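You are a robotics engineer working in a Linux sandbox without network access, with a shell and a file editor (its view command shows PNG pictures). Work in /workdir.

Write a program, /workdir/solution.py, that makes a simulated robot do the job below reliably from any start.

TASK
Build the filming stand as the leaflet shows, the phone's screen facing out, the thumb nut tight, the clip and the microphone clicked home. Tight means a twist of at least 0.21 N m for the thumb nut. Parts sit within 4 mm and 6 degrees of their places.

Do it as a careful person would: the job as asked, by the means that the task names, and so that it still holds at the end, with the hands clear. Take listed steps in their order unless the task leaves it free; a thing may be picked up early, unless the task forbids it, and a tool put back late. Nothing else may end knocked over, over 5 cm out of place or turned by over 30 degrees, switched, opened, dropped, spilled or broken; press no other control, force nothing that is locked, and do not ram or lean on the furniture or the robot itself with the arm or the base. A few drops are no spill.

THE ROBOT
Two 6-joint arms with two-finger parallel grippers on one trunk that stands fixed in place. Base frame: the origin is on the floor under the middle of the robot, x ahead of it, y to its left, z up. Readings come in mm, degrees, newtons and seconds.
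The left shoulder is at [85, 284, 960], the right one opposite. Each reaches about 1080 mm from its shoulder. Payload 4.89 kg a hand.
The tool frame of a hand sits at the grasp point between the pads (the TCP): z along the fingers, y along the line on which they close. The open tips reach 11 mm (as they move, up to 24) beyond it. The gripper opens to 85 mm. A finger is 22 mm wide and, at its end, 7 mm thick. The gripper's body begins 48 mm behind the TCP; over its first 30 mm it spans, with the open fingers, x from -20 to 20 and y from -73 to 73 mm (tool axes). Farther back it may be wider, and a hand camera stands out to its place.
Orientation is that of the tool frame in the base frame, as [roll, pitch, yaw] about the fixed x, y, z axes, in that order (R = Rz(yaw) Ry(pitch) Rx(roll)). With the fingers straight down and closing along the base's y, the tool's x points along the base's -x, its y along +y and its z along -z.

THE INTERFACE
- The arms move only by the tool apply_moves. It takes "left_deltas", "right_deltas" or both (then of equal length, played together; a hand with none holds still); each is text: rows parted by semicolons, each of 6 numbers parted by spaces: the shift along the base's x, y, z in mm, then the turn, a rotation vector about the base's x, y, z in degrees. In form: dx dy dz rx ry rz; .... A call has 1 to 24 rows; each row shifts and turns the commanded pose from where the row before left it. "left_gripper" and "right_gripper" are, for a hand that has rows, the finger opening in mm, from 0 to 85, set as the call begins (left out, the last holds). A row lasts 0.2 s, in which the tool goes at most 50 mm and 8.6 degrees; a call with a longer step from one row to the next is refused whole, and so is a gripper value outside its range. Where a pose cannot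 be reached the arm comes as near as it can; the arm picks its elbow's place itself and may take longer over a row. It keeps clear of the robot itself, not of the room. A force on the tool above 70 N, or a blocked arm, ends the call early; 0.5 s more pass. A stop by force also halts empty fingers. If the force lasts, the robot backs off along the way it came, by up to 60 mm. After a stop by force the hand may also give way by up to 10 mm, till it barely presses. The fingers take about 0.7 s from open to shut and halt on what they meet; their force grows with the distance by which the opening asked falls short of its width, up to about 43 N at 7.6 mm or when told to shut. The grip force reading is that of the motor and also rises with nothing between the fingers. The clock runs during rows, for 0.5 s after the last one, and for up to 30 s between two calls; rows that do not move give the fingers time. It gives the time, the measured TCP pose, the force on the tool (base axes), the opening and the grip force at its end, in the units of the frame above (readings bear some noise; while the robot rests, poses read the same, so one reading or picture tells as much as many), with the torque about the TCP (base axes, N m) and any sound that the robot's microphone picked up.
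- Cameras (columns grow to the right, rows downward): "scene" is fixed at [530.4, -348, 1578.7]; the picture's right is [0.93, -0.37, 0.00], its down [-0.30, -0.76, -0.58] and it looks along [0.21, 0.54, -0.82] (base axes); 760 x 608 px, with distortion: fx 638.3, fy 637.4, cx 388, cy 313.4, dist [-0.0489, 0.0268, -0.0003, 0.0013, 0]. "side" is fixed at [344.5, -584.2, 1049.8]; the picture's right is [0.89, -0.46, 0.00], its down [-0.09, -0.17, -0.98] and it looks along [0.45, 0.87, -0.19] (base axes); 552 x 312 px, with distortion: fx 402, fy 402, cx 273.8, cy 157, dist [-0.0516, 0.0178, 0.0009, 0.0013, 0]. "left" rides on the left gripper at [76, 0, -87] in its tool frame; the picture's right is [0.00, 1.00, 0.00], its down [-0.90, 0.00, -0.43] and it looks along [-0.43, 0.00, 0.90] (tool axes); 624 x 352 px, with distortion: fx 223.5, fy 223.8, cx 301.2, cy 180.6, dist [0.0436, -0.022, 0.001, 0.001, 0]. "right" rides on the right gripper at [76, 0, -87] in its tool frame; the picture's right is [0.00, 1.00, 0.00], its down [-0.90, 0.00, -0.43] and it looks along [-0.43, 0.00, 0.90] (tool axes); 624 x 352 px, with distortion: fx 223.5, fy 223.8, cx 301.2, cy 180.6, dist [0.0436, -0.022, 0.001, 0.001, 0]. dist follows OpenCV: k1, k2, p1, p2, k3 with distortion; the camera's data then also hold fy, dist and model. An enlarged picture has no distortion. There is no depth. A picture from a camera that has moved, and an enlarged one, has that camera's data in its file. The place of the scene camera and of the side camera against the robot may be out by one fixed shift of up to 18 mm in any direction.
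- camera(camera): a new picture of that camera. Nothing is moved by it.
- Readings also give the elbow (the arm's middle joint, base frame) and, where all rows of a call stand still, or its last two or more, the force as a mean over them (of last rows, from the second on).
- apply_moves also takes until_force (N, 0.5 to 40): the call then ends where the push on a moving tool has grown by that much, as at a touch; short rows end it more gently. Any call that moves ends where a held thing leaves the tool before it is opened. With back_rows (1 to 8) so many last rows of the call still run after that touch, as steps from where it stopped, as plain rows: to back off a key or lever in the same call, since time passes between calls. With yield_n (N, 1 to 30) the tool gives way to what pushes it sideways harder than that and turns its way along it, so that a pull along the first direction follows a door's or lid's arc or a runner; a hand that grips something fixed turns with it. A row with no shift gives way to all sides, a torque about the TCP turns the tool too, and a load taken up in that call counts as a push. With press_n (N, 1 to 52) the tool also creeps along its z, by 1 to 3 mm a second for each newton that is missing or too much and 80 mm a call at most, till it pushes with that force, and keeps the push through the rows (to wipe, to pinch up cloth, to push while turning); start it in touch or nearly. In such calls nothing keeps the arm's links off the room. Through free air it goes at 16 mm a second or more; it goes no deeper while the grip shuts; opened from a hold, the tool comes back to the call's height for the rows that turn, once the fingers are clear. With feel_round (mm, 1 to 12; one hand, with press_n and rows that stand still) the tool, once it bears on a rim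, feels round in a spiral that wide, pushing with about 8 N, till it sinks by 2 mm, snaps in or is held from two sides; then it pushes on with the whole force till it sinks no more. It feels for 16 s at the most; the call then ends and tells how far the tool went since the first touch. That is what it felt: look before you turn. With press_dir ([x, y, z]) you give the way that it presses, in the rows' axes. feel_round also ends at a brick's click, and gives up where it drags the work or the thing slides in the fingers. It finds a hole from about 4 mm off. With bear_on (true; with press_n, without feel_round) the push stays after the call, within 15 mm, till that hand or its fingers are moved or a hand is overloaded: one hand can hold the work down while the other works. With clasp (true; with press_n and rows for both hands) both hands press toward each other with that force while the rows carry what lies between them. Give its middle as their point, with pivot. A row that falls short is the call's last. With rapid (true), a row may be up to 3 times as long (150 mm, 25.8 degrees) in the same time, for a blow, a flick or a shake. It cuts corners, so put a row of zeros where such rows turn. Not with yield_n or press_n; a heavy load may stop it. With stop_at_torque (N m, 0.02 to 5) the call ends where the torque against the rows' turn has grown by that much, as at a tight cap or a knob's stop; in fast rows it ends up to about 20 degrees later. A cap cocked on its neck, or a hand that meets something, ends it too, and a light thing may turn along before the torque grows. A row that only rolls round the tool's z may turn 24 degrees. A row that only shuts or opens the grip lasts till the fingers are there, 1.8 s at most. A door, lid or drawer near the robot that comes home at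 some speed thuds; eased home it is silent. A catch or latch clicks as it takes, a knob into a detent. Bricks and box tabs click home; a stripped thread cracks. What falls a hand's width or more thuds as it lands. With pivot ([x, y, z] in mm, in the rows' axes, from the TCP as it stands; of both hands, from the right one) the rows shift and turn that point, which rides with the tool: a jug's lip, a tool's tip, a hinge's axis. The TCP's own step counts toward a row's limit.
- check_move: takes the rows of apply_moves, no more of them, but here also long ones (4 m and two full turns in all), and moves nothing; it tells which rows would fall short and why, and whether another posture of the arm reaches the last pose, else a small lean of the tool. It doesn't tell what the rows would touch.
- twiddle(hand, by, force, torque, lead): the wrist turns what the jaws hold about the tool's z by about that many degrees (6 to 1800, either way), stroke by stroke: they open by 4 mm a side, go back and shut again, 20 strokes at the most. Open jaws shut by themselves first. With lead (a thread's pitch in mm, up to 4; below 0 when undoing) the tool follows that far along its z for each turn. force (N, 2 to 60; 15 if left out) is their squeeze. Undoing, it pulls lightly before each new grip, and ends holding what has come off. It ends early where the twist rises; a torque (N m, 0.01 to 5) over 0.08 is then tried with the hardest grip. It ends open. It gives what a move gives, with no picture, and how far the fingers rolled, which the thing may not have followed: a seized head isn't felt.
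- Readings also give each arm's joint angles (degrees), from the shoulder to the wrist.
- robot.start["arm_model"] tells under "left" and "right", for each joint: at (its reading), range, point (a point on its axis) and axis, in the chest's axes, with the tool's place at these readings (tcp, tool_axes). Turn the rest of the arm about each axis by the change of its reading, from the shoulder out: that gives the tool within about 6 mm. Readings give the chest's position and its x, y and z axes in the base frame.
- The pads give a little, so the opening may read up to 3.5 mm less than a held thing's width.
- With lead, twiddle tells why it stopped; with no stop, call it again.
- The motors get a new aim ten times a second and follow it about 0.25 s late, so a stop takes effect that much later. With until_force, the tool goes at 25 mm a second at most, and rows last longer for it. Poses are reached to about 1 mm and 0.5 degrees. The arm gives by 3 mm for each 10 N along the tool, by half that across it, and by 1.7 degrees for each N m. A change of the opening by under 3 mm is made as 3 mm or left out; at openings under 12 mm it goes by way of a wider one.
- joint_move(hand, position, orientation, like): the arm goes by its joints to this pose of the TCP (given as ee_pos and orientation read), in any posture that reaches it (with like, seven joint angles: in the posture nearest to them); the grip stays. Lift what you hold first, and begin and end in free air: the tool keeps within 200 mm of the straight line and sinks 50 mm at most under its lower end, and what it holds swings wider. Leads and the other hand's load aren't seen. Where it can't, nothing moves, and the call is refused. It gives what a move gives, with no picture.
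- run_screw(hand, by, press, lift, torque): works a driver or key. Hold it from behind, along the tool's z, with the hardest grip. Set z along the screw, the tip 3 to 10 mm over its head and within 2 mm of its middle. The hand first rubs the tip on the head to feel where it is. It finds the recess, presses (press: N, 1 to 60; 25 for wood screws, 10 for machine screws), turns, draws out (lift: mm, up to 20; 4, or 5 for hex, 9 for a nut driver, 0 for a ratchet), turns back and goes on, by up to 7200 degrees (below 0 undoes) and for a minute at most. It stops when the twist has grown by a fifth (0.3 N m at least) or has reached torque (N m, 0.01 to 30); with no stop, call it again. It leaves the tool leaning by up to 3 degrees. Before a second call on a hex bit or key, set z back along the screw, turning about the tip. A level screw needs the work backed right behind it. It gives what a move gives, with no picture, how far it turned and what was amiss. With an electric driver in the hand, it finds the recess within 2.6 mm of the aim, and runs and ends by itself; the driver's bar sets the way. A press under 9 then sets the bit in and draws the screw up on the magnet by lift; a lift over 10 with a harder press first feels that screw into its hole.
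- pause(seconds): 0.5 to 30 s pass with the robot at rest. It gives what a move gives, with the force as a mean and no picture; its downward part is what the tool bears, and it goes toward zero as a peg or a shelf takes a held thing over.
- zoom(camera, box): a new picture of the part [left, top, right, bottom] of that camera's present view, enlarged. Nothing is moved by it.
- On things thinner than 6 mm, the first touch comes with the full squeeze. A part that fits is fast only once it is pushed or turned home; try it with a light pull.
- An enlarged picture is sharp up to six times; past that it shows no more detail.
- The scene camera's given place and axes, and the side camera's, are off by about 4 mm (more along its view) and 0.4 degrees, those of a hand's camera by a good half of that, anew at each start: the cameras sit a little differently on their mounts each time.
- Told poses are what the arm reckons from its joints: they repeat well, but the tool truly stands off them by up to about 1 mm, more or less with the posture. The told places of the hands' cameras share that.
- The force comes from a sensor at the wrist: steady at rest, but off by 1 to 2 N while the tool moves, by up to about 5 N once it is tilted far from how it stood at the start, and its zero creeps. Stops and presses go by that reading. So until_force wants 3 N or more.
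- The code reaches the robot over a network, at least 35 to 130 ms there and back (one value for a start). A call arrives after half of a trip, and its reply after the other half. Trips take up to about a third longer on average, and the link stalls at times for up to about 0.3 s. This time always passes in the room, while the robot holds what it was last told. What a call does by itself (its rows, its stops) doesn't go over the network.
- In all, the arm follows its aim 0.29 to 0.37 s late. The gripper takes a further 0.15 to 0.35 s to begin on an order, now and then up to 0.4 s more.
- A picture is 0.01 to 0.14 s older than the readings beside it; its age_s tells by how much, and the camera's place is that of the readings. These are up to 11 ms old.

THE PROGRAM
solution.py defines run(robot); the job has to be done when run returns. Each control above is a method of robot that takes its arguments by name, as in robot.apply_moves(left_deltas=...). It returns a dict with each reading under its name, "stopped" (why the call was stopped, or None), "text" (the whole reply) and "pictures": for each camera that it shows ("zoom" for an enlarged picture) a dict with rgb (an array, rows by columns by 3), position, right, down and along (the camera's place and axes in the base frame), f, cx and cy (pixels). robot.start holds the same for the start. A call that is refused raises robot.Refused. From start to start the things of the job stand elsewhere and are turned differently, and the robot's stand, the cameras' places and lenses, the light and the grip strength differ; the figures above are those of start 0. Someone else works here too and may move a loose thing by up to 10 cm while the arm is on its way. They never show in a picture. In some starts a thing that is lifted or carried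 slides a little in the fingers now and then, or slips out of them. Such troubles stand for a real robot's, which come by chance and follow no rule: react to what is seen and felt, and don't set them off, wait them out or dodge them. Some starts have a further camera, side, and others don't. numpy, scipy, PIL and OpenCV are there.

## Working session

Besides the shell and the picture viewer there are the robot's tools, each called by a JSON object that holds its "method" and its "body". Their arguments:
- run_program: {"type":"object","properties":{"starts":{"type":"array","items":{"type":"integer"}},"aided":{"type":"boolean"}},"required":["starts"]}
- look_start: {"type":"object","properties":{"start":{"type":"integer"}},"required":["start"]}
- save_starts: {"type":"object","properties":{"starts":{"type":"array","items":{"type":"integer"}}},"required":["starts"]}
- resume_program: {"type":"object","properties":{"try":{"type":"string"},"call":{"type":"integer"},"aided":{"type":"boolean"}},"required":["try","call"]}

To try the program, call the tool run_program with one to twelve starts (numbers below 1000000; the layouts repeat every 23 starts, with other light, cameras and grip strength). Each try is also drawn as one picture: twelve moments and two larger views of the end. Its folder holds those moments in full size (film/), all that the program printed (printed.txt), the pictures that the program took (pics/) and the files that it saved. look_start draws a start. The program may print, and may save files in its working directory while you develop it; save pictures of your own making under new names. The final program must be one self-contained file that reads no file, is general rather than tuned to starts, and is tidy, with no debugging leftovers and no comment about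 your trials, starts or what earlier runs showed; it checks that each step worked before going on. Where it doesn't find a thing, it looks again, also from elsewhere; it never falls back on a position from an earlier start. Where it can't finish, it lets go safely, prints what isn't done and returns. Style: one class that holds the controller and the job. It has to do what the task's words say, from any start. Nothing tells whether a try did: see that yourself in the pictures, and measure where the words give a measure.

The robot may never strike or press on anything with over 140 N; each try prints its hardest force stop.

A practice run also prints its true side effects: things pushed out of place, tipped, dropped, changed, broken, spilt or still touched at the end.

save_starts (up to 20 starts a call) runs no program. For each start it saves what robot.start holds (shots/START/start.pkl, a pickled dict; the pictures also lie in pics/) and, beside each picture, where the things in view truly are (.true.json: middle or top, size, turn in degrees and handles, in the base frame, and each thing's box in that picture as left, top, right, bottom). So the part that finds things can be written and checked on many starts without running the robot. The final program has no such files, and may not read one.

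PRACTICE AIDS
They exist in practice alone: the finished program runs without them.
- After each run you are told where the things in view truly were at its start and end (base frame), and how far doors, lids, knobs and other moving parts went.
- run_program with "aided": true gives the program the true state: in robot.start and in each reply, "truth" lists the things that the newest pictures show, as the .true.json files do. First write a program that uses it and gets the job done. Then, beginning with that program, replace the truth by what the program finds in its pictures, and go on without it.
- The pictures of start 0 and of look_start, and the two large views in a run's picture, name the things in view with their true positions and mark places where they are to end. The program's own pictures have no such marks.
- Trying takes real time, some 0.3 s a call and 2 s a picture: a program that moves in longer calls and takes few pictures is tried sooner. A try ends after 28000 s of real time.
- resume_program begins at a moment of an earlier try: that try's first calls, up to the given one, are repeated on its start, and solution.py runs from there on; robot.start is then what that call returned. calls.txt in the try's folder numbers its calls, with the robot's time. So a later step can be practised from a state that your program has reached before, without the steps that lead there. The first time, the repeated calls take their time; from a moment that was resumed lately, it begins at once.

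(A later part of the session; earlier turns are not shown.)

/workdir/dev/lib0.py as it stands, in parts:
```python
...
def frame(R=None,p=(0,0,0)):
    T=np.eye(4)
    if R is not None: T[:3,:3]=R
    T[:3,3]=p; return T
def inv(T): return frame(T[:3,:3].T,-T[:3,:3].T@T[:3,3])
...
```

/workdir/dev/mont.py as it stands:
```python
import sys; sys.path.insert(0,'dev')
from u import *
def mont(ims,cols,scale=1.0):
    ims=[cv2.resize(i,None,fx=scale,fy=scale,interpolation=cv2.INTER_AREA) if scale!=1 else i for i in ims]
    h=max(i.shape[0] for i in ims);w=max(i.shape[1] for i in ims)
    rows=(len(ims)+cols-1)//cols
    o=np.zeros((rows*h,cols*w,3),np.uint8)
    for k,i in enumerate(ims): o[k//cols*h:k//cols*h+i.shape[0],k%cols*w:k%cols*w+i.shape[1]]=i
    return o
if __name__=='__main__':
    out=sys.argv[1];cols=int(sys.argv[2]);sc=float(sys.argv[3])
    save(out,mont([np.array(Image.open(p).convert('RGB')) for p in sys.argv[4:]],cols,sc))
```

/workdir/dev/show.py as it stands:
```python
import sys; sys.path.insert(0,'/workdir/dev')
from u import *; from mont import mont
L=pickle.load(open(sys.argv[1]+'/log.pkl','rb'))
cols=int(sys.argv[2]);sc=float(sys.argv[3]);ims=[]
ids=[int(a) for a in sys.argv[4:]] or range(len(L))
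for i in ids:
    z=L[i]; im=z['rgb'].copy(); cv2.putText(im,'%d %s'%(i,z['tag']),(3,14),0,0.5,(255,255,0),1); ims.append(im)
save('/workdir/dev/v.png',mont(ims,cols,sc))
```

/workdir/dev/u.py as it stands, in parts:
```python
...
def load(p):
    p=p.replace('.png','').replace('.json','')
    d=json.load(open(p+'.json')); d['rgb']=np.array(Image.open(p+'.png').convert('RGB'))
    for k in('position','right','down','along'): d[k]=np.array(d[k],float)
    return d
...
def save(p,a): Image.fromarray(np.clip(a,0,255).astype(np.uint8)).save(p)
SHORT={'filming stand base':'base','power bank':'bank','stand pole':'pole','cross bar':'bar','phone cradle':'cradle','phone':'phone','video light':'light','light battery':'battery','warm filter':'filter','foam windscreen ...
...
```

View /workdir/dev/v1.png

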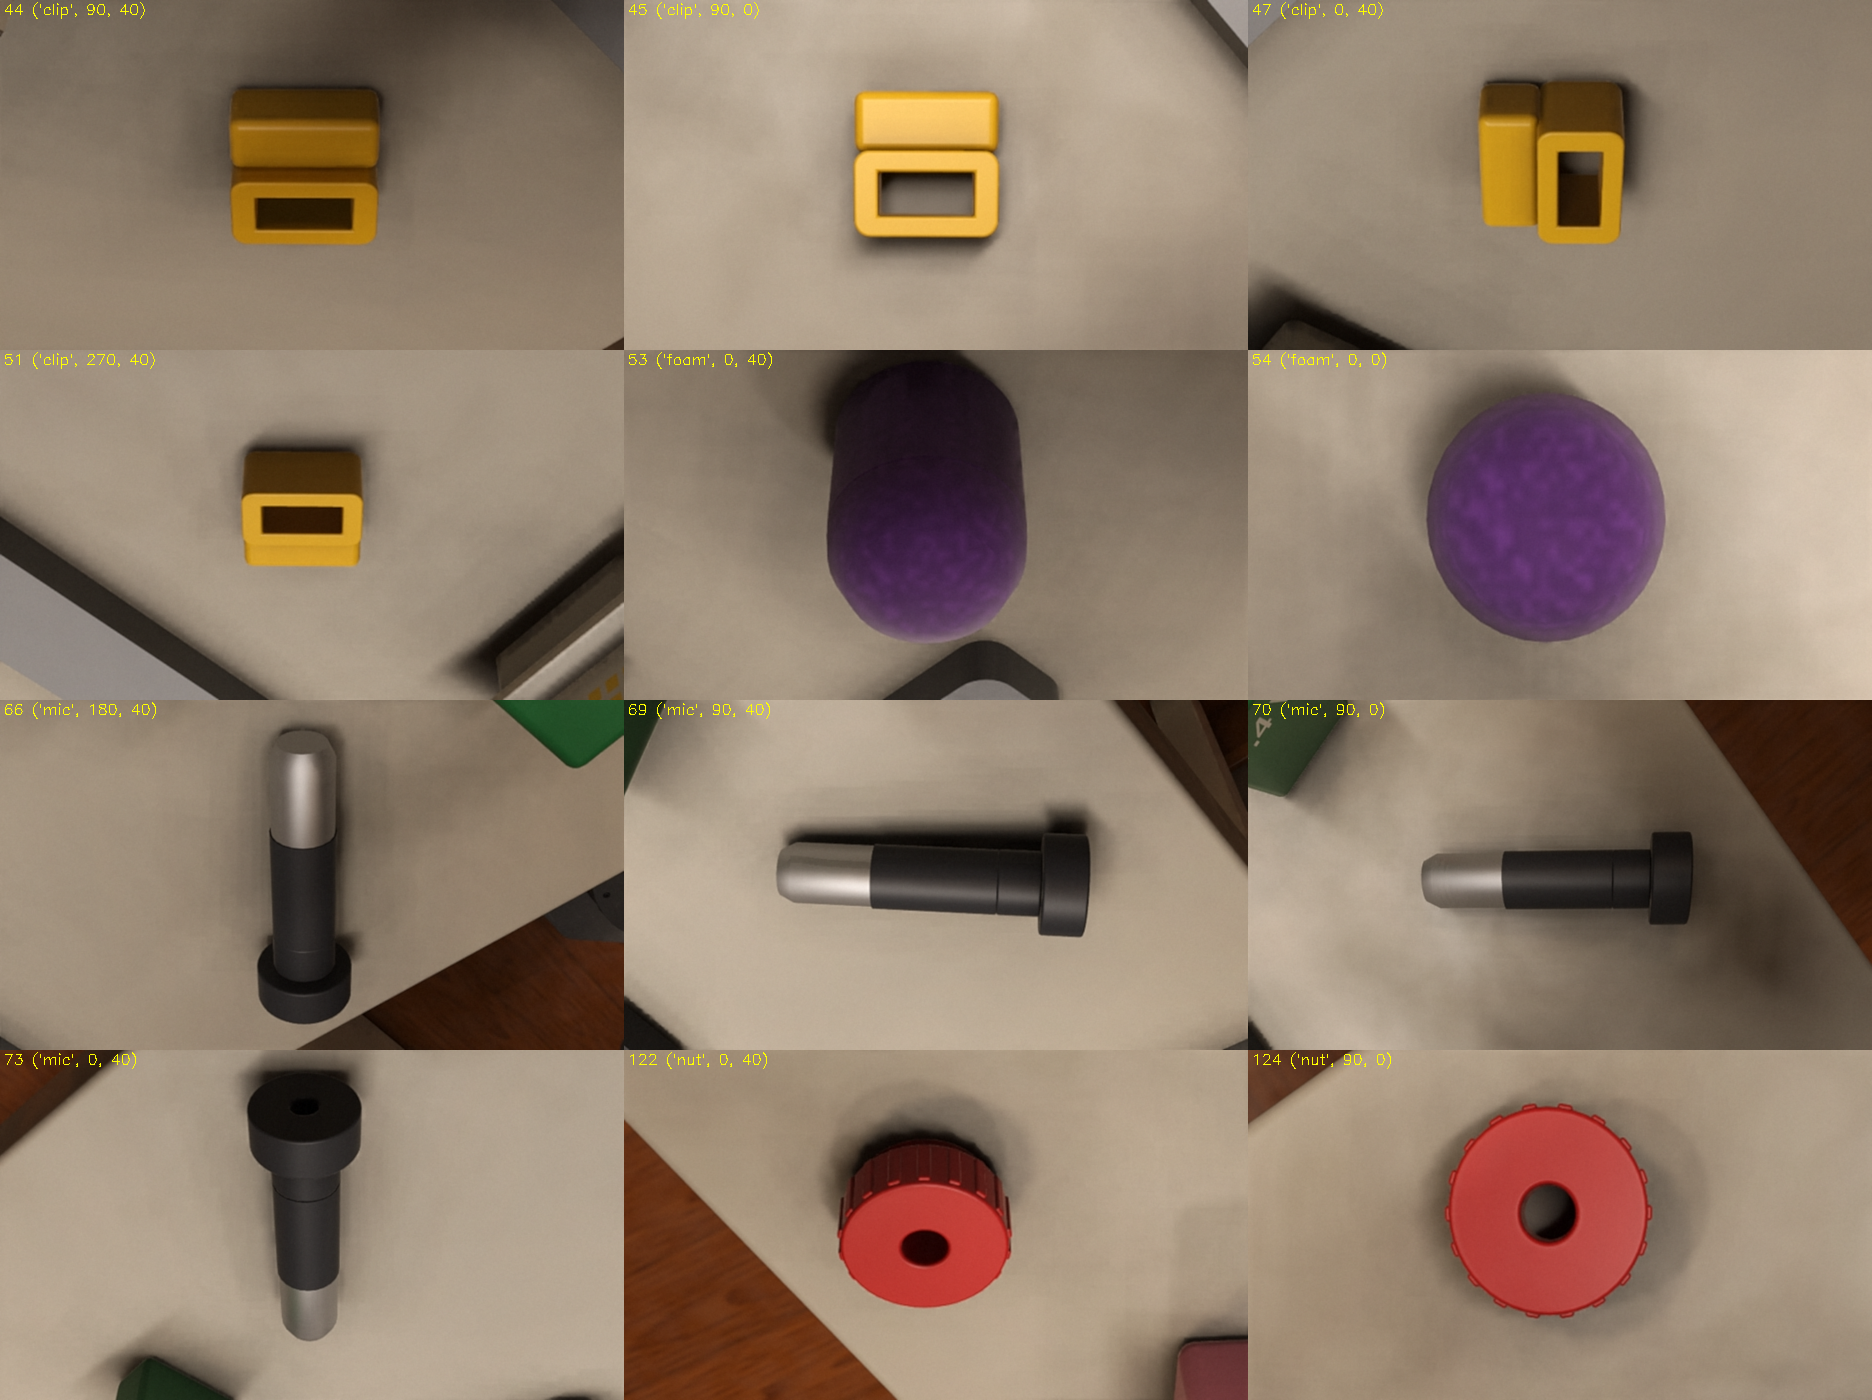

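View /workdir/dev/v.png

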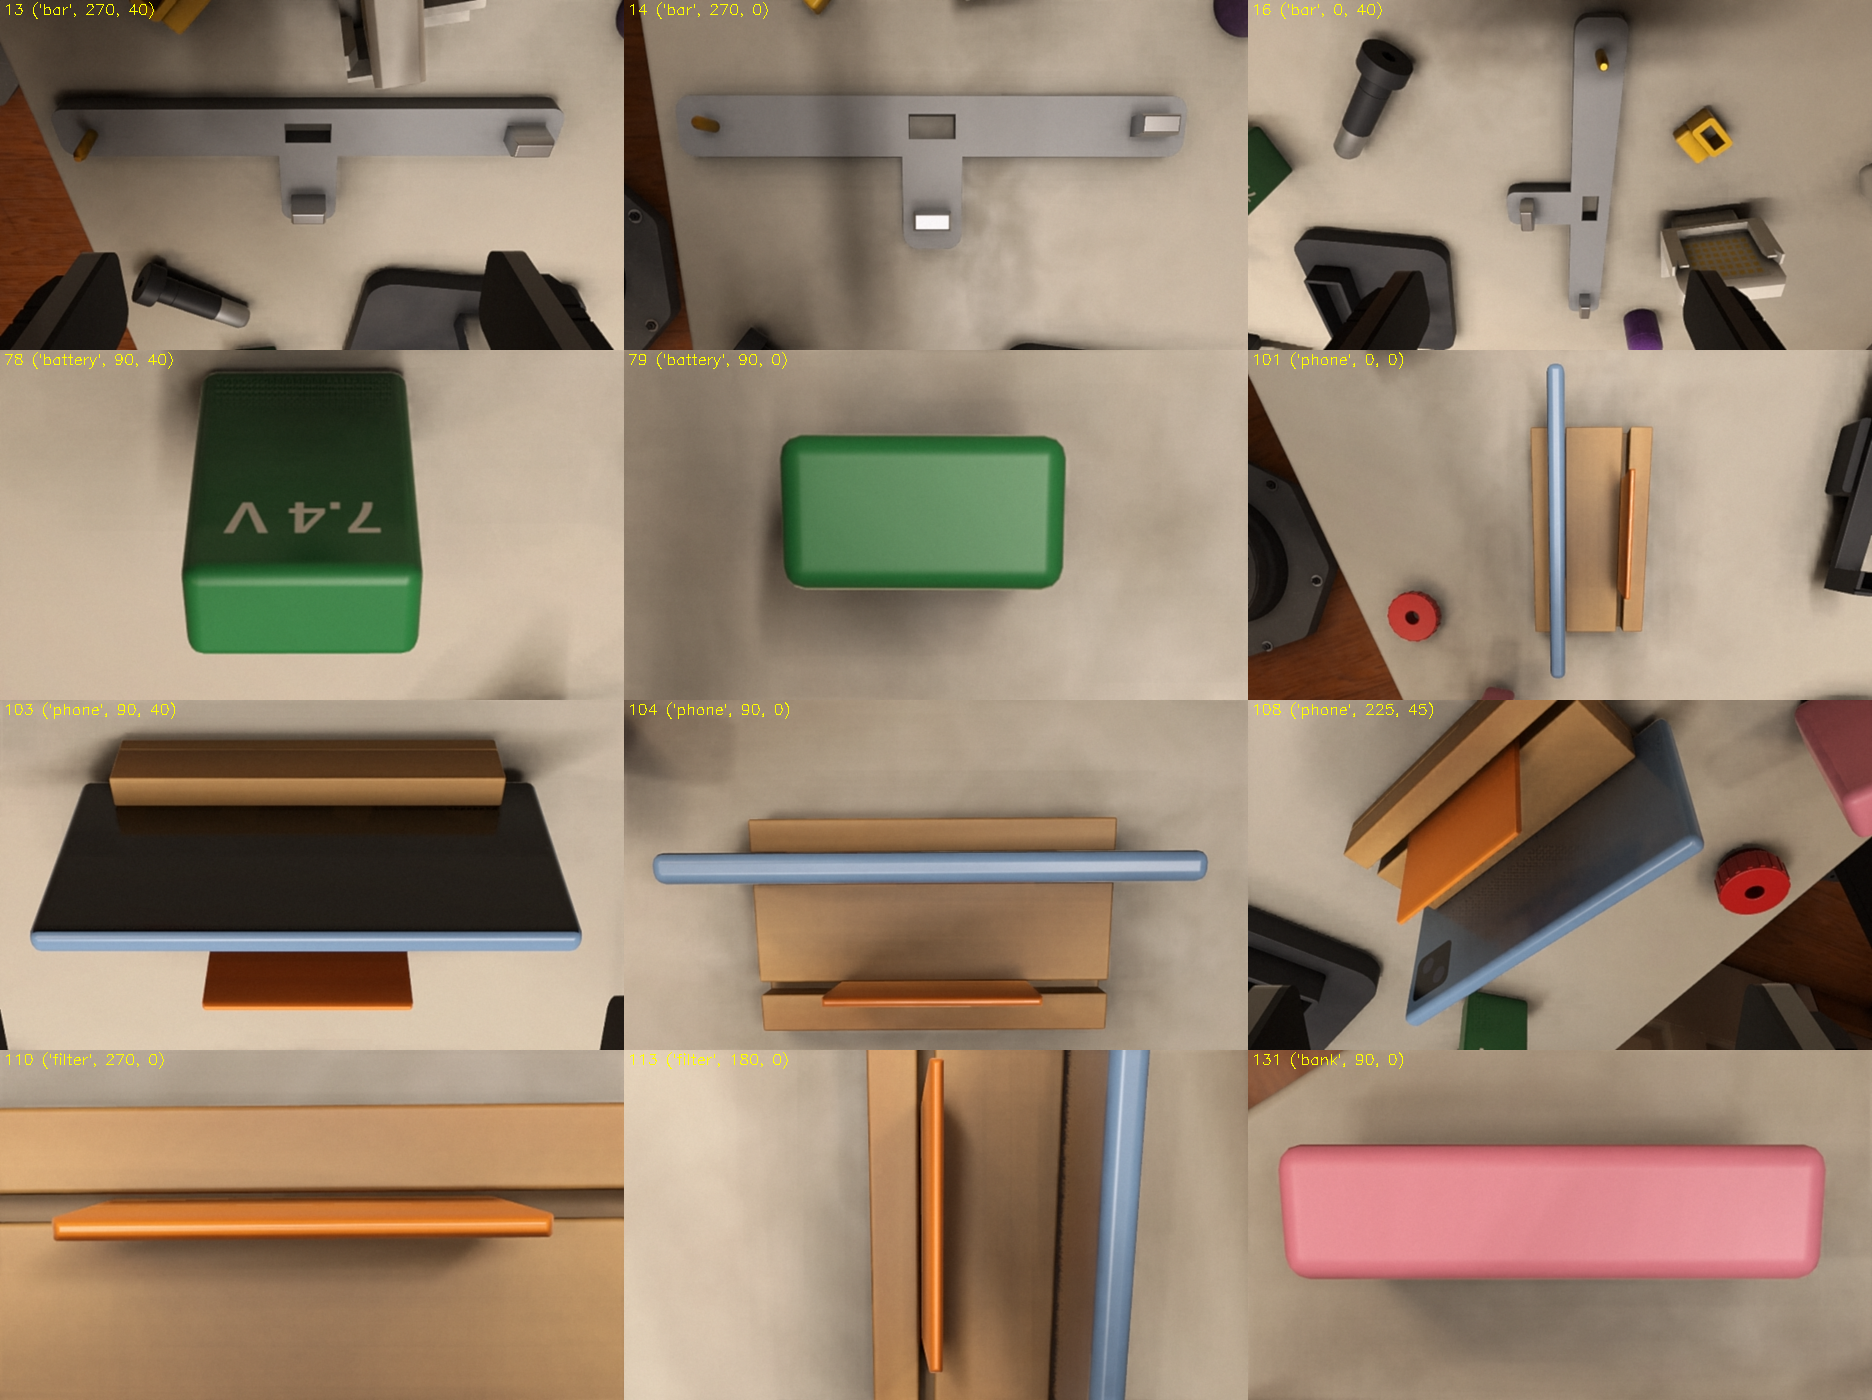

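```bash
cd /workdir; python3 - <<'EOF'
import sys; sys.path.insert(0,'dev')
from lib0 import *
np.set_printoptions(precision=2,suppress=True,linewidth=150)
Kn=frame(np.c_[[0,1,0],[-.9026,0,-.4305],[-.4305,0,.9026]],[76,0,-87])
for s in range(12):
  st=pickle.load(open(f'shots/{s}/start.pkl','rb'));o=[]
  for h in('left','right'):
    p=st['pictures'][h]
    T0=frame(Rot.from_euler('xyz',st[h+'_orientation'],degrees=True).as_matrix(),st[h+'_ee_pos'])
    K=inv(T0)@frame(np.c_[p['right'],p['down'],p['along']],p['position'])
    o+=[K[:3,3],Rot.from_matrix(K[:3,:3]@Kn[:3,:3].T).as_rotvec(degrees=True)]
  print(s,*o)
L=pickle.load(open('runs/004_start2/log.pkl','rb'));Ks=[]
for z in L:
    st=z['read'];p=z;h='right'
    T0=frame(Rot.from_euler('xyz',st[h+'_orientation'],degrees=True).as_matrix(),st[h+'_ee_pos'])
    K=inv(T0)@frame(np.c_[p['right'],p['down'],p['along']],p['position'])
    Ks.append(np.r_[K[:3,3],Rot.from_matrix(K[:3,:3]@Kn[:3,:3].T).as_rotvec(degrees=True)])
Ks=np.array(Ks);print(Ks.mean(0),Ks.std(0));print(Ks[:10])
EOF
```

```text
0 [ 75.6    0.15 -87.  ] [-0.04  0.02 -0.01] [ 75.7   0.9 -85.8] [-0.05 -0.01 -0.04]
1 [ 75.5    0.17 -86.8 ] [ 0.06  0.08 -0.12] [ 74.9   1.1 -85.6] [ 0.07 -0.02 -0.09]
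2 [ 75.5  -0.2 -86.8] [-0.07  0.09  0.06] [ 75.1    0.45 -85.9 ] [-0.03  0.09  0.1 ]
3 [ 75.8   0.1 -87.1] [0.16 0.09 0.07] [ 76.9  -0.5 -85.8] [0.1  0.02 0.08]
4 [ 75.6    0.07 -86.9 ] [-0.02  0.   -0.07] [ 75.4    0.67 -85.7 ] [-0.01 -0.03 -0.04]
5 [ 75.75  -0.05 -86.93] [ 0.01  0.07 -0.07] [ 75.75   0.75 -85.73] [ 0.11  0.14 -0.01]
6 [ 75.8   0.1 -86.7] [0.04 0.01 0.04] [ 75.05  -0.55 -86.13] [-0.02 -0.01  0.02]
7 [ 75.4  -0.4 -87. ] [-0.02  0.04  0.05] [ 75.1   -0.35 -85.9 ] [ 0.03 -0.01  0.04]
8 [ 75.3   0.2 -86.5] [ 0.01  0.09 -0.1 ] [ 75.4    0.57 -86.2 ] [-0.04  0.06 -0.1 ]
9 [ 76.1   0.1 -86.9] [-0.01 -0.07  0.1 ] [ 76.3  -0.5 -85.7] [-0.   -0.05  0.06]
10 [ 75.6  -0.1 -86.8] [-0.07  0.04 -0.01] [ 75.   -0.4 -85.8] [-0.09  0.05 -0.  ]
11 [ 76.1    0.07 -86.8 ] [ 0.05 -0.04 -0.04] [ 76.45   0.62 -85.93] [0.1  0.01 0.01]
[ 75.86   0.04 -85.91   0.01   0.01   0.07] [0.65 0.61 0.24 0.07 0.06 0.04]
[[ 76.23  -0.75 -86.06  -0.03  -0.11   0.1 ]
 [ 75.59  -0.9  -86.08  -0.02  -0.11   0.04]
 [ 75.5   -0.98 -85.85  -0.09  -0.     0.05]
 [ 75.3   -0.38 -85.51  -0.08   0.     0.05]
 [ 74.82  -0.23 -86.22  -0.13  -0.01   0.09]
 [ 75.3    0.64 -85.46  -0.04   0.13   0.12]
 [ 75.23   0.75 -85.74   0.01   0.05   0.06]
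 [ 76.08   0.71 -85.78   0.02   0.08   0.07]
 [ 76.76   0.58 -86.46   0.12   0.03  -0.  ]
 [ 76.44   0.28 -85.53   0.03  -0.03   0.09]]
```

```bash
cd /workdir; mkdir -p src; cat > src/a_head.py <<'EOF'
"""Builds the filming stand of the leaflet with a two-armed robot.

Parts are found by fitting edge models to camera pictures. Every grasp and path is
planned against a model of the room, and every step is measured before the next one.
Units are millimetres, degrees and newtons; poses are 4x4 matrices.
"""
from itertools import product
from types import SimpleNamespace

import cv2
import numpy as np
from scipy.spatial import ConvexHull
from scipy.spatial.transform import Rotation


# ---------------------------------------------------------------- rigid motions

def turn(axis, degrees):
    """Pose that turns about the x, y or z axis."""
    i, j = {'x': (1, 2), 'y': (2, 0), 'z': (0, 1)}[axis]
    c, s = np.cos(np.radians(degrees)), np.sin(np.radians(degrees))
    pose = np.eye(4)
    pose[i, i], pose[i, j], pose[j, i], pose[j, j] = c, -s, s, c
    return pose


def shift(x=0.0, y=0.0, z=0.0):
    pose = np.eye(4)
    pose[:3, 3] = x, y, z
    return pose


def frame(rotation, origin):
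    pose = np.eye(4)
    pose[:3, :3], pose[:3, 3] = rotation, origin
    return pose


def inverse(pose):
    return frame(pose[:3, :3].T, -pose[:3, :3].T @ pose[:3, 3])


def place(pose, points):
    return np.asarray(points, float) @ pose[:3, :3].T + pose[:3, 3]


def from_twist(twist):
    """Pose from a shift and a rotation vector."""
    return frame(Rotation.from_rotvec(twist[3:], degrees=True).as_matrix(), twist[:3])


def to_twist(pose):
    return np.r_[pose[:3, 3], Rotation.from_matrix(pose[:3, :3]).as_rotvec(degrees=True)]


def heading(pose):
    return np.degrees(np.arctan2(pose[1, 0], pose[0, 0]))


def lean(pose):
    """Angle between a pose's z axis and the vertical."""
    return np.degrees(np.arccos(np.clip(pose[2, 2], -1, 1)))


def unit(vectors):
    return vectors / (np.linalg.norm(vectors, axis=-1, keepdims=True) + 1e-12)

EOF
cat > src/b_shape.py <<'EOF'

# ---------------------------------------------------------------- solid models

def outline(width, depth, z, radius=0.0, steps=4):
    """Corner points of a level rectangle with rounded corners."""
    angles = np.linspace(0, np.pi / 2, steps + 1)
    x = width / 2 - radius + radius * np.cos(angles)
    y = depth / 2 - radius + radius * np.sin(angles)
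    return np.vstack([np.c_[a * x, b * y, 0 * x + z] for a, b in product((-1, 1), repeat=2)])


def block(width, depth, low, high, x=0.0, y=0.0, radius=0.0, chamfer=0.0):
    """Upright prism, optionally with rounded corners and a chamfered top."""
    rings = [outline(width, depth, z, radius) for z in (low, high - chamfer)]
    rings.append(outline(width - 2 * chamfer, depth - 2 * chamfer, high, max(radius - chamfer, 0)))
    return np.vstack(rings) + [x, y, 0]


def pillow(width, depth, low, high, radius, y=0.0):
    """Box with all its edges rounded."""
    rings = []
    for angle in np.linspace(0, np.pi / 2, 5):
        inset, rise = radius * (1 - np.cos(angle)), radius * (1 - np.sin(angle))
        rings += [outline(width - 2 * inset, depth - 2 * inset, z, radius - inset)
                  for z in (low + rise, high - rise)]
    return np.vstack(rings) + [0, y, 0]


def lathe(*profile, x=0.0):
    """Solid of revolution through (diameter, height) pairs."""
    return np.vstack([outline(d, d, z, d / 2, steps=8) for d, z in profile]) + [x, 0, 0]


def convex(points):
    """Face planes and edges (two ends, two face normals) of the hull of some points."""
    hull = ConvexHull(np.unique(np.round(points, 6), axis=0))
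    edges = []
    for face, neighbours in enumerate(hull.neighbors):
        for corner, other in enumerate(neighbours):
            normals = hull.equations[[face, other], :3]
            if other > face and normals[0] @ normals[1] < 0.9999:
                edges.append([*hull.points[np.delete(hull.simplices[face], corner)], *normals])
    return SimpleNamespace(planes=np.unique(np.round(hull.equations, 4), axis=0),
                           edges=np.array(edges), corners=hull.points[hull.vertices])


def depth_inside(solid, points):
    return -(points @ solid.planes[:, :3].T + solid.planes[:, 3]).max(1)


def contains(bodies, points):
    inside = np.zeros(len(points), bool)
    for solid, hole in bodies:
        inside |= (depth_inside(solid, points) > 0) & (hole is None or depth_inside(hole, points) < 0)
    return inside


def edge_samples(solid, spacing):
    """Rows of (point, tangent, one normal, the other normal, length) along all edges."""
    rows = []
    for start, end, one, other in solid.edges:
        length = np.linalg.norm(end - start)
        count = int(np.ceil(length / spacing))
        rows += [[*start + (end - start) * (i + 0.5) / count, *(end - start) / length,
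                  *one, *other, length / count] for i in range(count)]
    return np.array(rows)


def model(*pieces, spacing=2.0):
    """Edge model of a union of convex pieces; a pair of pieces is a solid and its hole."""
    bodies = [(convex(p[0]), convex(p[1])) if isinstance(p, tuple) else (convex(p), None)
              for p in pieces]
    rows = np.vstack([edge_samples(s, spacing) for body in bodies for s in body if s is not None])
    point, tangent, one, other = (rows[:, i:i + 3] for i in (0, 3, 6, 9))
    sharp = (one * other).sum(1) < np.cos(np.radians(24))
    # An edge is real unless the material around it is solid, empty or one flat face.
    middle, across = unit(one + other), unit(one - other)
    ring = np.array([contains(bodies, point + 0.2 * (np.cos(a) * middle + np.sin(a) * across))
                     for a in np.radians(np.arange(3, 360, 15))])
    filled = ring.sum(0)
    real = (filled > 0) & (filled < len(ring)) & (~sharp | (2 * filled != len(ring)))
    corners = np.vstack([solid.corners for solid, _ in bodies])
    return SimpleNamespace(
        bodies=bodies, point=point[real], tangent=tangent[real], one=one[real], other=other[real],
        sharp=sharp[real], weight=rows[real, 12] / spacing, corners=corners,
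        middle=(corners.min(0) + corners.max(0)) / 2, templates={},
        boxes=np.array([[s.corners.min(0), s.corners.max(0)] for s, _ in bodies]))


def crossing(solid, points, rays, grow):
    """Distances along the rays at which they enter and leave a convex solid."""
    gap = points @ solid.planes[:, :3].T + solid.planes[:, 3] - grow
    rate = rays @ solid.planes[:, :3].T + 1e-9
    distance = -gap / rate
    return (np.where(rate < 0, distance, 0).max(1).clip(0), np.where(rate > 0, distance, 1e9).min(1))


def hidden(shape, points, eye, grow=-0.05):
    """Which points the shape hides from the eye, all given in the shape's frame."""
    rays = unit(eye - points)
    blocked = np.zeros(len(points), bool)
    for solid, hole in shape.bodies:
        enter, leave = crossing(solid, points, rays, grow)
        through = leave > enter
        if hole is not None:
            first, last = crossing(hole, points, rays, 0.02)
            through &= (enter < first) | (leave > last)
        blocked |= through
    return blocked


def visible(shape, eye):
    """Indices of the edge samples that show from the eye, given in the shape's frame."""
    rays = eye - shape.point
    rim = (rays * shape.one).sum(1) * (rays * shape.other).sum(1) < 0
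    index = np.flatnonzero(shape.sharp | rim)
    return index[~hidden(shape, shape.point[index], eye)]

EOF
cat > src/d_fit.py <<'EOF'

# ---------------------------------------------------------------- fitting models to pictures

def make_view(picture, camera):
    """A picture with the pose of its camera, prepared for finding edges."""
    tone = np.log(picture['rgb'].astype(np.float32) + 25)
    return SimpleNamespace(rgb=picture['rgb'], tone=cv2.GaussianBlur(tone, (0, 0), 0.8),
                           camera=camera, f=picture['f'], blockers=[], maps={},
                           centre=np.array([picture['cx'], picture['cy']]),
                           size=np.array(picture['rgb'].shape[1::-1]))


def project(view, points):
    """Pixels and depths of points given in the robot's frame."""
    local = place(inverse(view.camera), points)
    depth = np.maximum(local[..., 2], 1.0)
    return view.centre + view.f * local[..., :2] / depth[..., None], depth


def edge_candidates(shape, pose, view, reach):
    """The picture's edges within reach (mm) of each visible sample of the model's edges."""
    eye = view.camera[:3, 3]
    index = visible(shape, place(inverse(pose), eye))
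    points = place(pose, shape.point[index])
    pixels, depth = project(view, points)
    keep = ((pixels > 3) & (pixels < view.size - 4)).all(1)
    for other, where in view.blockers:
        back = inverse(where)
        keep[keep] = ~hidden(other, place(back, points[keep]), place(back, eye), -0.3)
    along = project(view, points + shape.tangent[index] @ pose[:3, :3].T)[0] - pixels
    keep &= np.linalg.norm(along, axis=1) > 0.25 * view.f / depth
    if keep.sum() < 5:
        return None
    index, pixels, along, scale = index[keep], pixels[keep], unit(along[keep]), view.f / depth[keep]
    normal = along[:, ::-1] * [1, -1]
    half = int(np.clip(reach * np.median(scale), 3, 45)) + 2
    steps = np.arange(-half, half + 1)
    profile = 0
    for aside in (-2, 0, 2):
        grid = ((pixels + aside * along)[:, None] + steps[:, None] * normal[:, None]).astype(np.float32)
        profile += cv2.remap(view.tone, grid[..., 0], grid[..., 1], cv2.INTER_CUBIC,
                             borderMode=cv2.BORDER_REPLICATE) / 3
    slope = np.sqrt(((profile[:, 2:] - profile[:, :-2]) ** 2).mean(2)) / 2
    before, here, after = slope[:, :-2], slope[:, 1:-1], slope[:, 2:]
    peaks = np.where((here > before) & (here >= after), here, 0)
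    offset = steps[2:-2] + 0.5 * (before - after) / np.minimum(before - 2 * here + after, -1e-9)
    best = np.argsort(-peaks, axis=1)[:, :6]
    peaks, offset = np.take_along_axis(peaks, best, 1), np.take_along_axis(offset, best, 1)
    floor = 0.008 + 2.0 * np.percentile(slope, 25)
    strength = peaks ** 3 / (peaks ** 3 + floor ** 3) * (peaks / peaks[:, :1].clip(1e-6)) ** 0.3
    return SimpleNamespace(view=view, index=index, normal=normal, scale=scale, strength=strength,
                           found=(pixels * normal).sum(1)[:, None] + offset.clip(-half, half))


def edge_pull(shape, pose, match, blur):
    """Per sample: gap to its edge (mm), its weight and the way (camera frame) that closes it."""
    view = match.view
    local = place(inverse(view.camera) @ pose, shape.point[match.index])
    flat = local[:, :2] / local[:, 2:]
    gaps = (match.found - ((view.centre + view.f * flat) * match.normal).sum(1)[:, None])
    gaps /= match.scale[:, None]
    blur = np.maximum(blur, 0.7 / match.scale[:, None])
    likely = match.strength * np.exp(-0.5 * (gaps / blur) ** 2)
    total = likely.sum(1)
    way = np.c_[match.normal, -(match.normal * flat).sum(1)]
    return SimpleNamespace(gap=(likely * gaps).sum(1) / (total + 1e-9), local=local, way=way,
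                           weight=shape.weight[match.index] * total / (total + 0.25),
                           support=likely.max(1), length=shape.weight[match.index])


def fit(shape, views, pose, spread, reach=2.5, pivot=None, mount_spread=None):
    """Refines a pose until the model's edges lie on those in the views.

    spread: how far the given pose may be off, as shifts along and turns about the axes of
    the frame pivot (by default the robot's axes at the part's middle). With mount_spread
    one common error of the views' camera is fitted too.
    """
    pivot = shift(*place(pose, shape.middle)) if pivot is None else pivot
    told = [view.camera for view in views]
    prior = np.r_[spread, np.full(6, 1e-4) if mount_spread is None else mount_spread] ** -2.0
    state, fitted, support, normal = np.zeros(12), pose, 0.0, np.diag(prior)
    for span in (reach, min(reach, 1.2)):
        matches = [m for m in (edge_candidates(shape, fitted, v, span + 0.5) for v in views) if m]
        if not matches:
            break
        for blur in np.geomspace(span / 2, 0.2, 9):
            normal, pull, supports, lengths = np.diag(prior), -prior * state, [], []
            for match in matches:
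                edge = edge_pull(shape, fitted, match, blur)
                to_pivot = inverse(pivot) @ match.view.camera
                way = edge.way @ to_pivot[:3, :3].T
                slope = np.c_[way, np.radians(np.cross(place(to_pivot, edge.local) - state[:3], way)),
                              -edge.way, -np.radians(np.cross(edge.local, edge.way))]
                weight = edge.weight * min(1, 40 / edge.length.sum()) / 0.15 ** 2
                normal += slope.T @ (slope * weight[:, None])
                pull += slope.T @ (weight * edge.gap)
                supports.append(edge.support)
                lengths.append(edge.length)
            state += np.linalg.solve(normal, pull)
            fitted = pivot @ from_twist(state[:6]) @ inverse(pivot) @ pose
            support = np.average(np.concatenate(supports), weights=np.concatenate(lengths))
            for view, camera in zip(views, told):
                view.camera = camera @ from_twist(state[6:])
    for view, camera in zip(views, told):
        view.camera = camera
    return SimpleNamespace(pose=fitted, support=support, change=state[:6], mount=from_twist(state[6:]),
                           doubt=np.sqrt(np.diag(np.linalg.inv(normal)))[:6])

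EOF
cat > dev/vis.py <<'EOF'
import sys; sys.path.insert(0,'/workdir/dev')
import glob, pickle, numpy as np, cv2
from u import save, truth, SHORT
from mont import mont
np.set_printoptions(precision=2,suppress=True,linewidth=170)
for _f in sorted(glob.glob('/workdir/src/[a-y]_*.py')):
    exec(compile(open(_f).read(),_f,'exec'))
def told(z): return frame(np.c_[z['right'],z['down'],z['along']],z['position'])
def toolof(z,h=None):
    h=h or z['cam'];r=z['read']
    return frame(Rotation.from_euler('xyz',r[h+'_orientation'],degrees=True).as_matrix(),r[h+'_ee_pos'])
def tpose(t): return shift(*t['centre'][:2],t['foot_top_z'][0])@turn('z',t['yaw'])
def draw(view,shape,pose,up=2,im=None,col=(0,255,0),gain=1.0,crop=False):
    if im is None: im=cv2.resize((255*(view.rgb/255.)**gain).astype(np.uint8),None,fx=up,fy=up,interpolation=cv2.INTER_CUBIC)
    i=visible(shape,place(inverse(pose),view.camera[:3,3]))
    P=place(pose,shape.point[i]);eye=view.camera[:3,3];keep=np.ones(len(P),bool)
    for o,w in view.blockers: keep&=~hidden(o,place(inverse(w),P),place(inverse(w),eye),-0.3)
    uv=(project(view,P[keep])[0]+0.5)*up-0.5
    for u in uv.clip(-1e4,1e4): cv2.circle(im,tuple((u*16).astype(int)),12,col,-1,cv2.LINE_AA,4)
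    if crop and len(uv):
        a=(uv.min(0)-15).clip(0).astype(int);b=(uv.max(0)+15).astype(int);im=im[a[1]:b[1],a[0]:b[0]]
    return im
def pack(ims,W=1900):
    rows=[[]];w=0
    for i in ims:
        if w+i.shape[1]>W and rows[-1]: rows.append([]);w=0
        rows[-1].append(i);w+=i.shape[1]
    H=sum(max(i.shape[0] for i in r) for r in rows);o=np.zeros((H,max(sum(i.shape[1] for i in r) for r in rows),3),np.uint8);y=0
    for r in rows:
        x=0
        for i in r: o[y:y+i.shape[0],x:x+i.shape[1]]=i;x+=i.shape[1]
        y+=max(i.shape[0] for i in r)
    return o
EOF
cat > dev/cal1.py <<'EOF'
from vis import *
import time
L=pickle.load(open('/workdir/runs/004_start2/log.pkl','rb'))
Kn=frame(np.c_[[0,1,0],[-.9026,0,-.4305],[-.4305,0,.9026]],[76,0,-87])
for n,sh in (('battery',model(pillow(38,20,0,56,2))),('bank',model(pillow(92,22,0,60,3)))):
  for mode in (0,1):
    vs=[make_view(z,told(z) if mode==0 else toolof(z)@Kn) for z in L if z['tag'][0]==n]
    P=tpose(L[-1]['truth'][n]);t=time.time()
    r=fit(sh,vs,P,[2,2,2,.01,.01,2],reach=5,mount_spread=[3,3,3,.4,.4,.4])
    print(n,r.support,r.change,to_twist(r.mount),time.time()-t)
    for v in vs:
        v.camera=v.camera@r.mount
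        q=fit(sh,[v],r.pose,[2,2,2,.1,.1,.1],reach=1.5)
        print('   ',round(q.support,2),q.change)
  save(f'/workdir/dev/o_{n}.png',pack([draw(v,sh,r.pose,up=1,crop=True) for v in vs]))
EOF
cd dev; python3 cal1.py
```

```text
battery 0.6693235036960093 [ 0.45  0.44  1.57  0.    0.   -0.11] [ 1.42  3.7  -6.3  -0.    0.27 -0.  ] 0.07030987739562988
    0.9 [-0.38 -0.31 -0.32 -0.01  0.02  0.02]
    0.88 [ 0.45  0.69  0.82 -0.01  0.05  0.  ]
    0.76 [-0.1   0.    0.88  0.    0.    0.01]
    0.89 [-0.32 -1.04 -1.55  0.03  0.11 -0.05]
    0.82 [ 0.21 -0.1  -0.39  0.02  0.04 -0.02]
    0.81 [ 0.1  -0.04  0.95  0.    0.   -0.  ]
    0.88 [ 1.02  0.25 -1.01  0.06  0.06  0.04]
    0.81 [-0.05 -0.02  0.86 -0.   -0.   -0.02]
    0.88 [-0.37 -0.75  1.2   0.07  0.02 -0.01]
    0.91 [-0.1   1.27 -1.01 -0.01 -0.05 -0.05]
battery 0.6526888053976135 [-0.11 -0.04  2.55 -0.    0.   -0.26] [ 2.53  4.44 -5.95  0.16 -0.06  0.17] 0.06674385070800781
    0.91 [-0.6  -0.29 -0.2   0.01  0.01  0.01]
    0.87 [ 0.63  0.65  0.77 -0.02  0.05  0.01]
    0.76 [ 0.21 -0.05  1.07  0.    0.   -0.  ]
    0.86 [-0.32 -1.26 -1.5   0.04  0.13 -0.07]
    0.81 [ 0.1  -0.21 -0.54 -0.02  0.07 -0.03]
    0.81 [ 0.29 -0.27  1.2   0.    0.   -0.01]
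    0.88 [ 0.73  0.29 -0.78 -0.01  0.06  0.04]
    0.81 [-0.08  0.1   0.77 -0.   -0.   -0.03]
    0.89 [-0.57 -0.87  1.19  0.03 -0.02 -0.01]
    0.89 [-0.1   1.14 -0.92 -0.02 -0.09 -0.06]
bank 0.6315979095080971 [ 0.46  1.19 -0.14  0.01  0.    0.1 ] [ 1.14  2.77 -3.27  0.01  0.38 -0.02] 0.05709481239318848
    0.82 [ 0.   -0.13  0.24  0.09  0.01  0.02]
    0.64 [ 1.14  0.37 -0.75  0.02 -0.03  0.05]
    0.56 [-0.48 -0.38 -2.03  0.    0.    0.07]
    0.75 [ 0.04 -0.    0.76 -0.    0.    0.01]
    0.87 [ 0.12  0.26  0.02 -0.02  0.    0.08]
    0.7 [ 0.38 -0.22 -1.41  0.   -0.01  0.08]
    0.6 [-0.66 -0.02 -0.09  0.06  0.06  0.06]
    0.85 [ 0.03 -0.3   0.55  0.13  0.   -0.04]
bank 0.6090840345852718 [-0.12  0.69  0.67  0.01  0.   -0.08] [ 2.35  2.65 -2.84 -0.02 -0.01  0.07] 0.05807852745056152
    0.82 [-0.01 -0.12  0.48  0.04 -0.08  0.04]
    0.63 [ 0.57  0.13  0.03  0.05 -0.01  0.02]
    0.57 [-0.32 -0.3  -2.16  0.    0.01  0.06]
    0.71 [ 0.28  0.1   0.57 -0.    0.01  0.06]
    0.88 [-0.03  0.2   0.04 -0.03  0.04  0.09]
    0.59 [ 0.74 -0.04 -0.52  0.    0.    0.08]
    0.59 [-0.95 -0.01 -0.08  0.1   0.06  0.06]
    0.83 [-0.04 -0.33  0.28  0.16 -0.03 -0.05]
```

View /workdir/dev/o_battery.png

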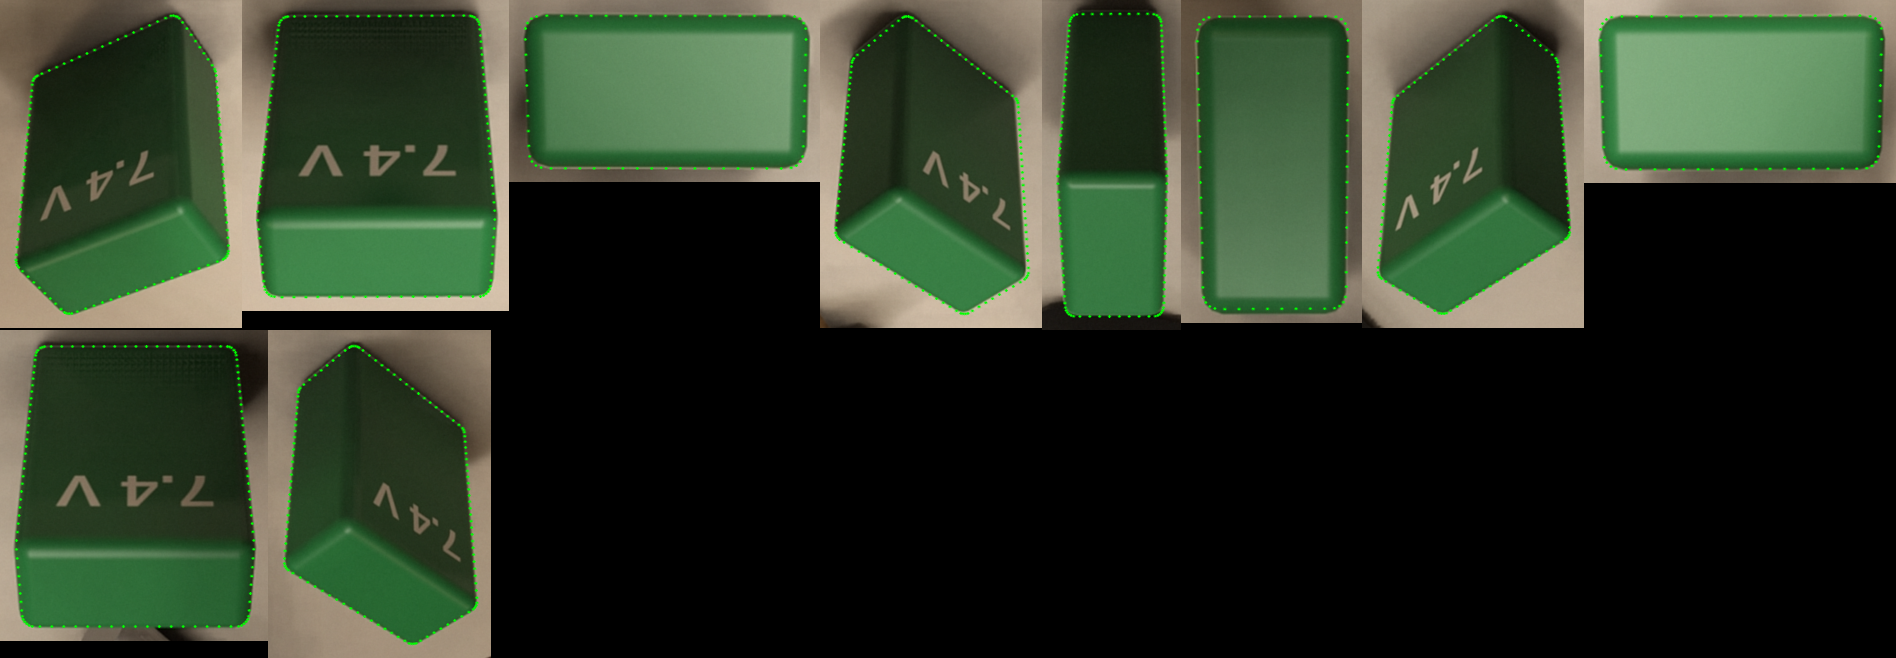

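```bash
cd /workdir; python3 dev/show.py runs/004_start2 3 1 0 1 2 3 4 5
```

```text
(no output)
```

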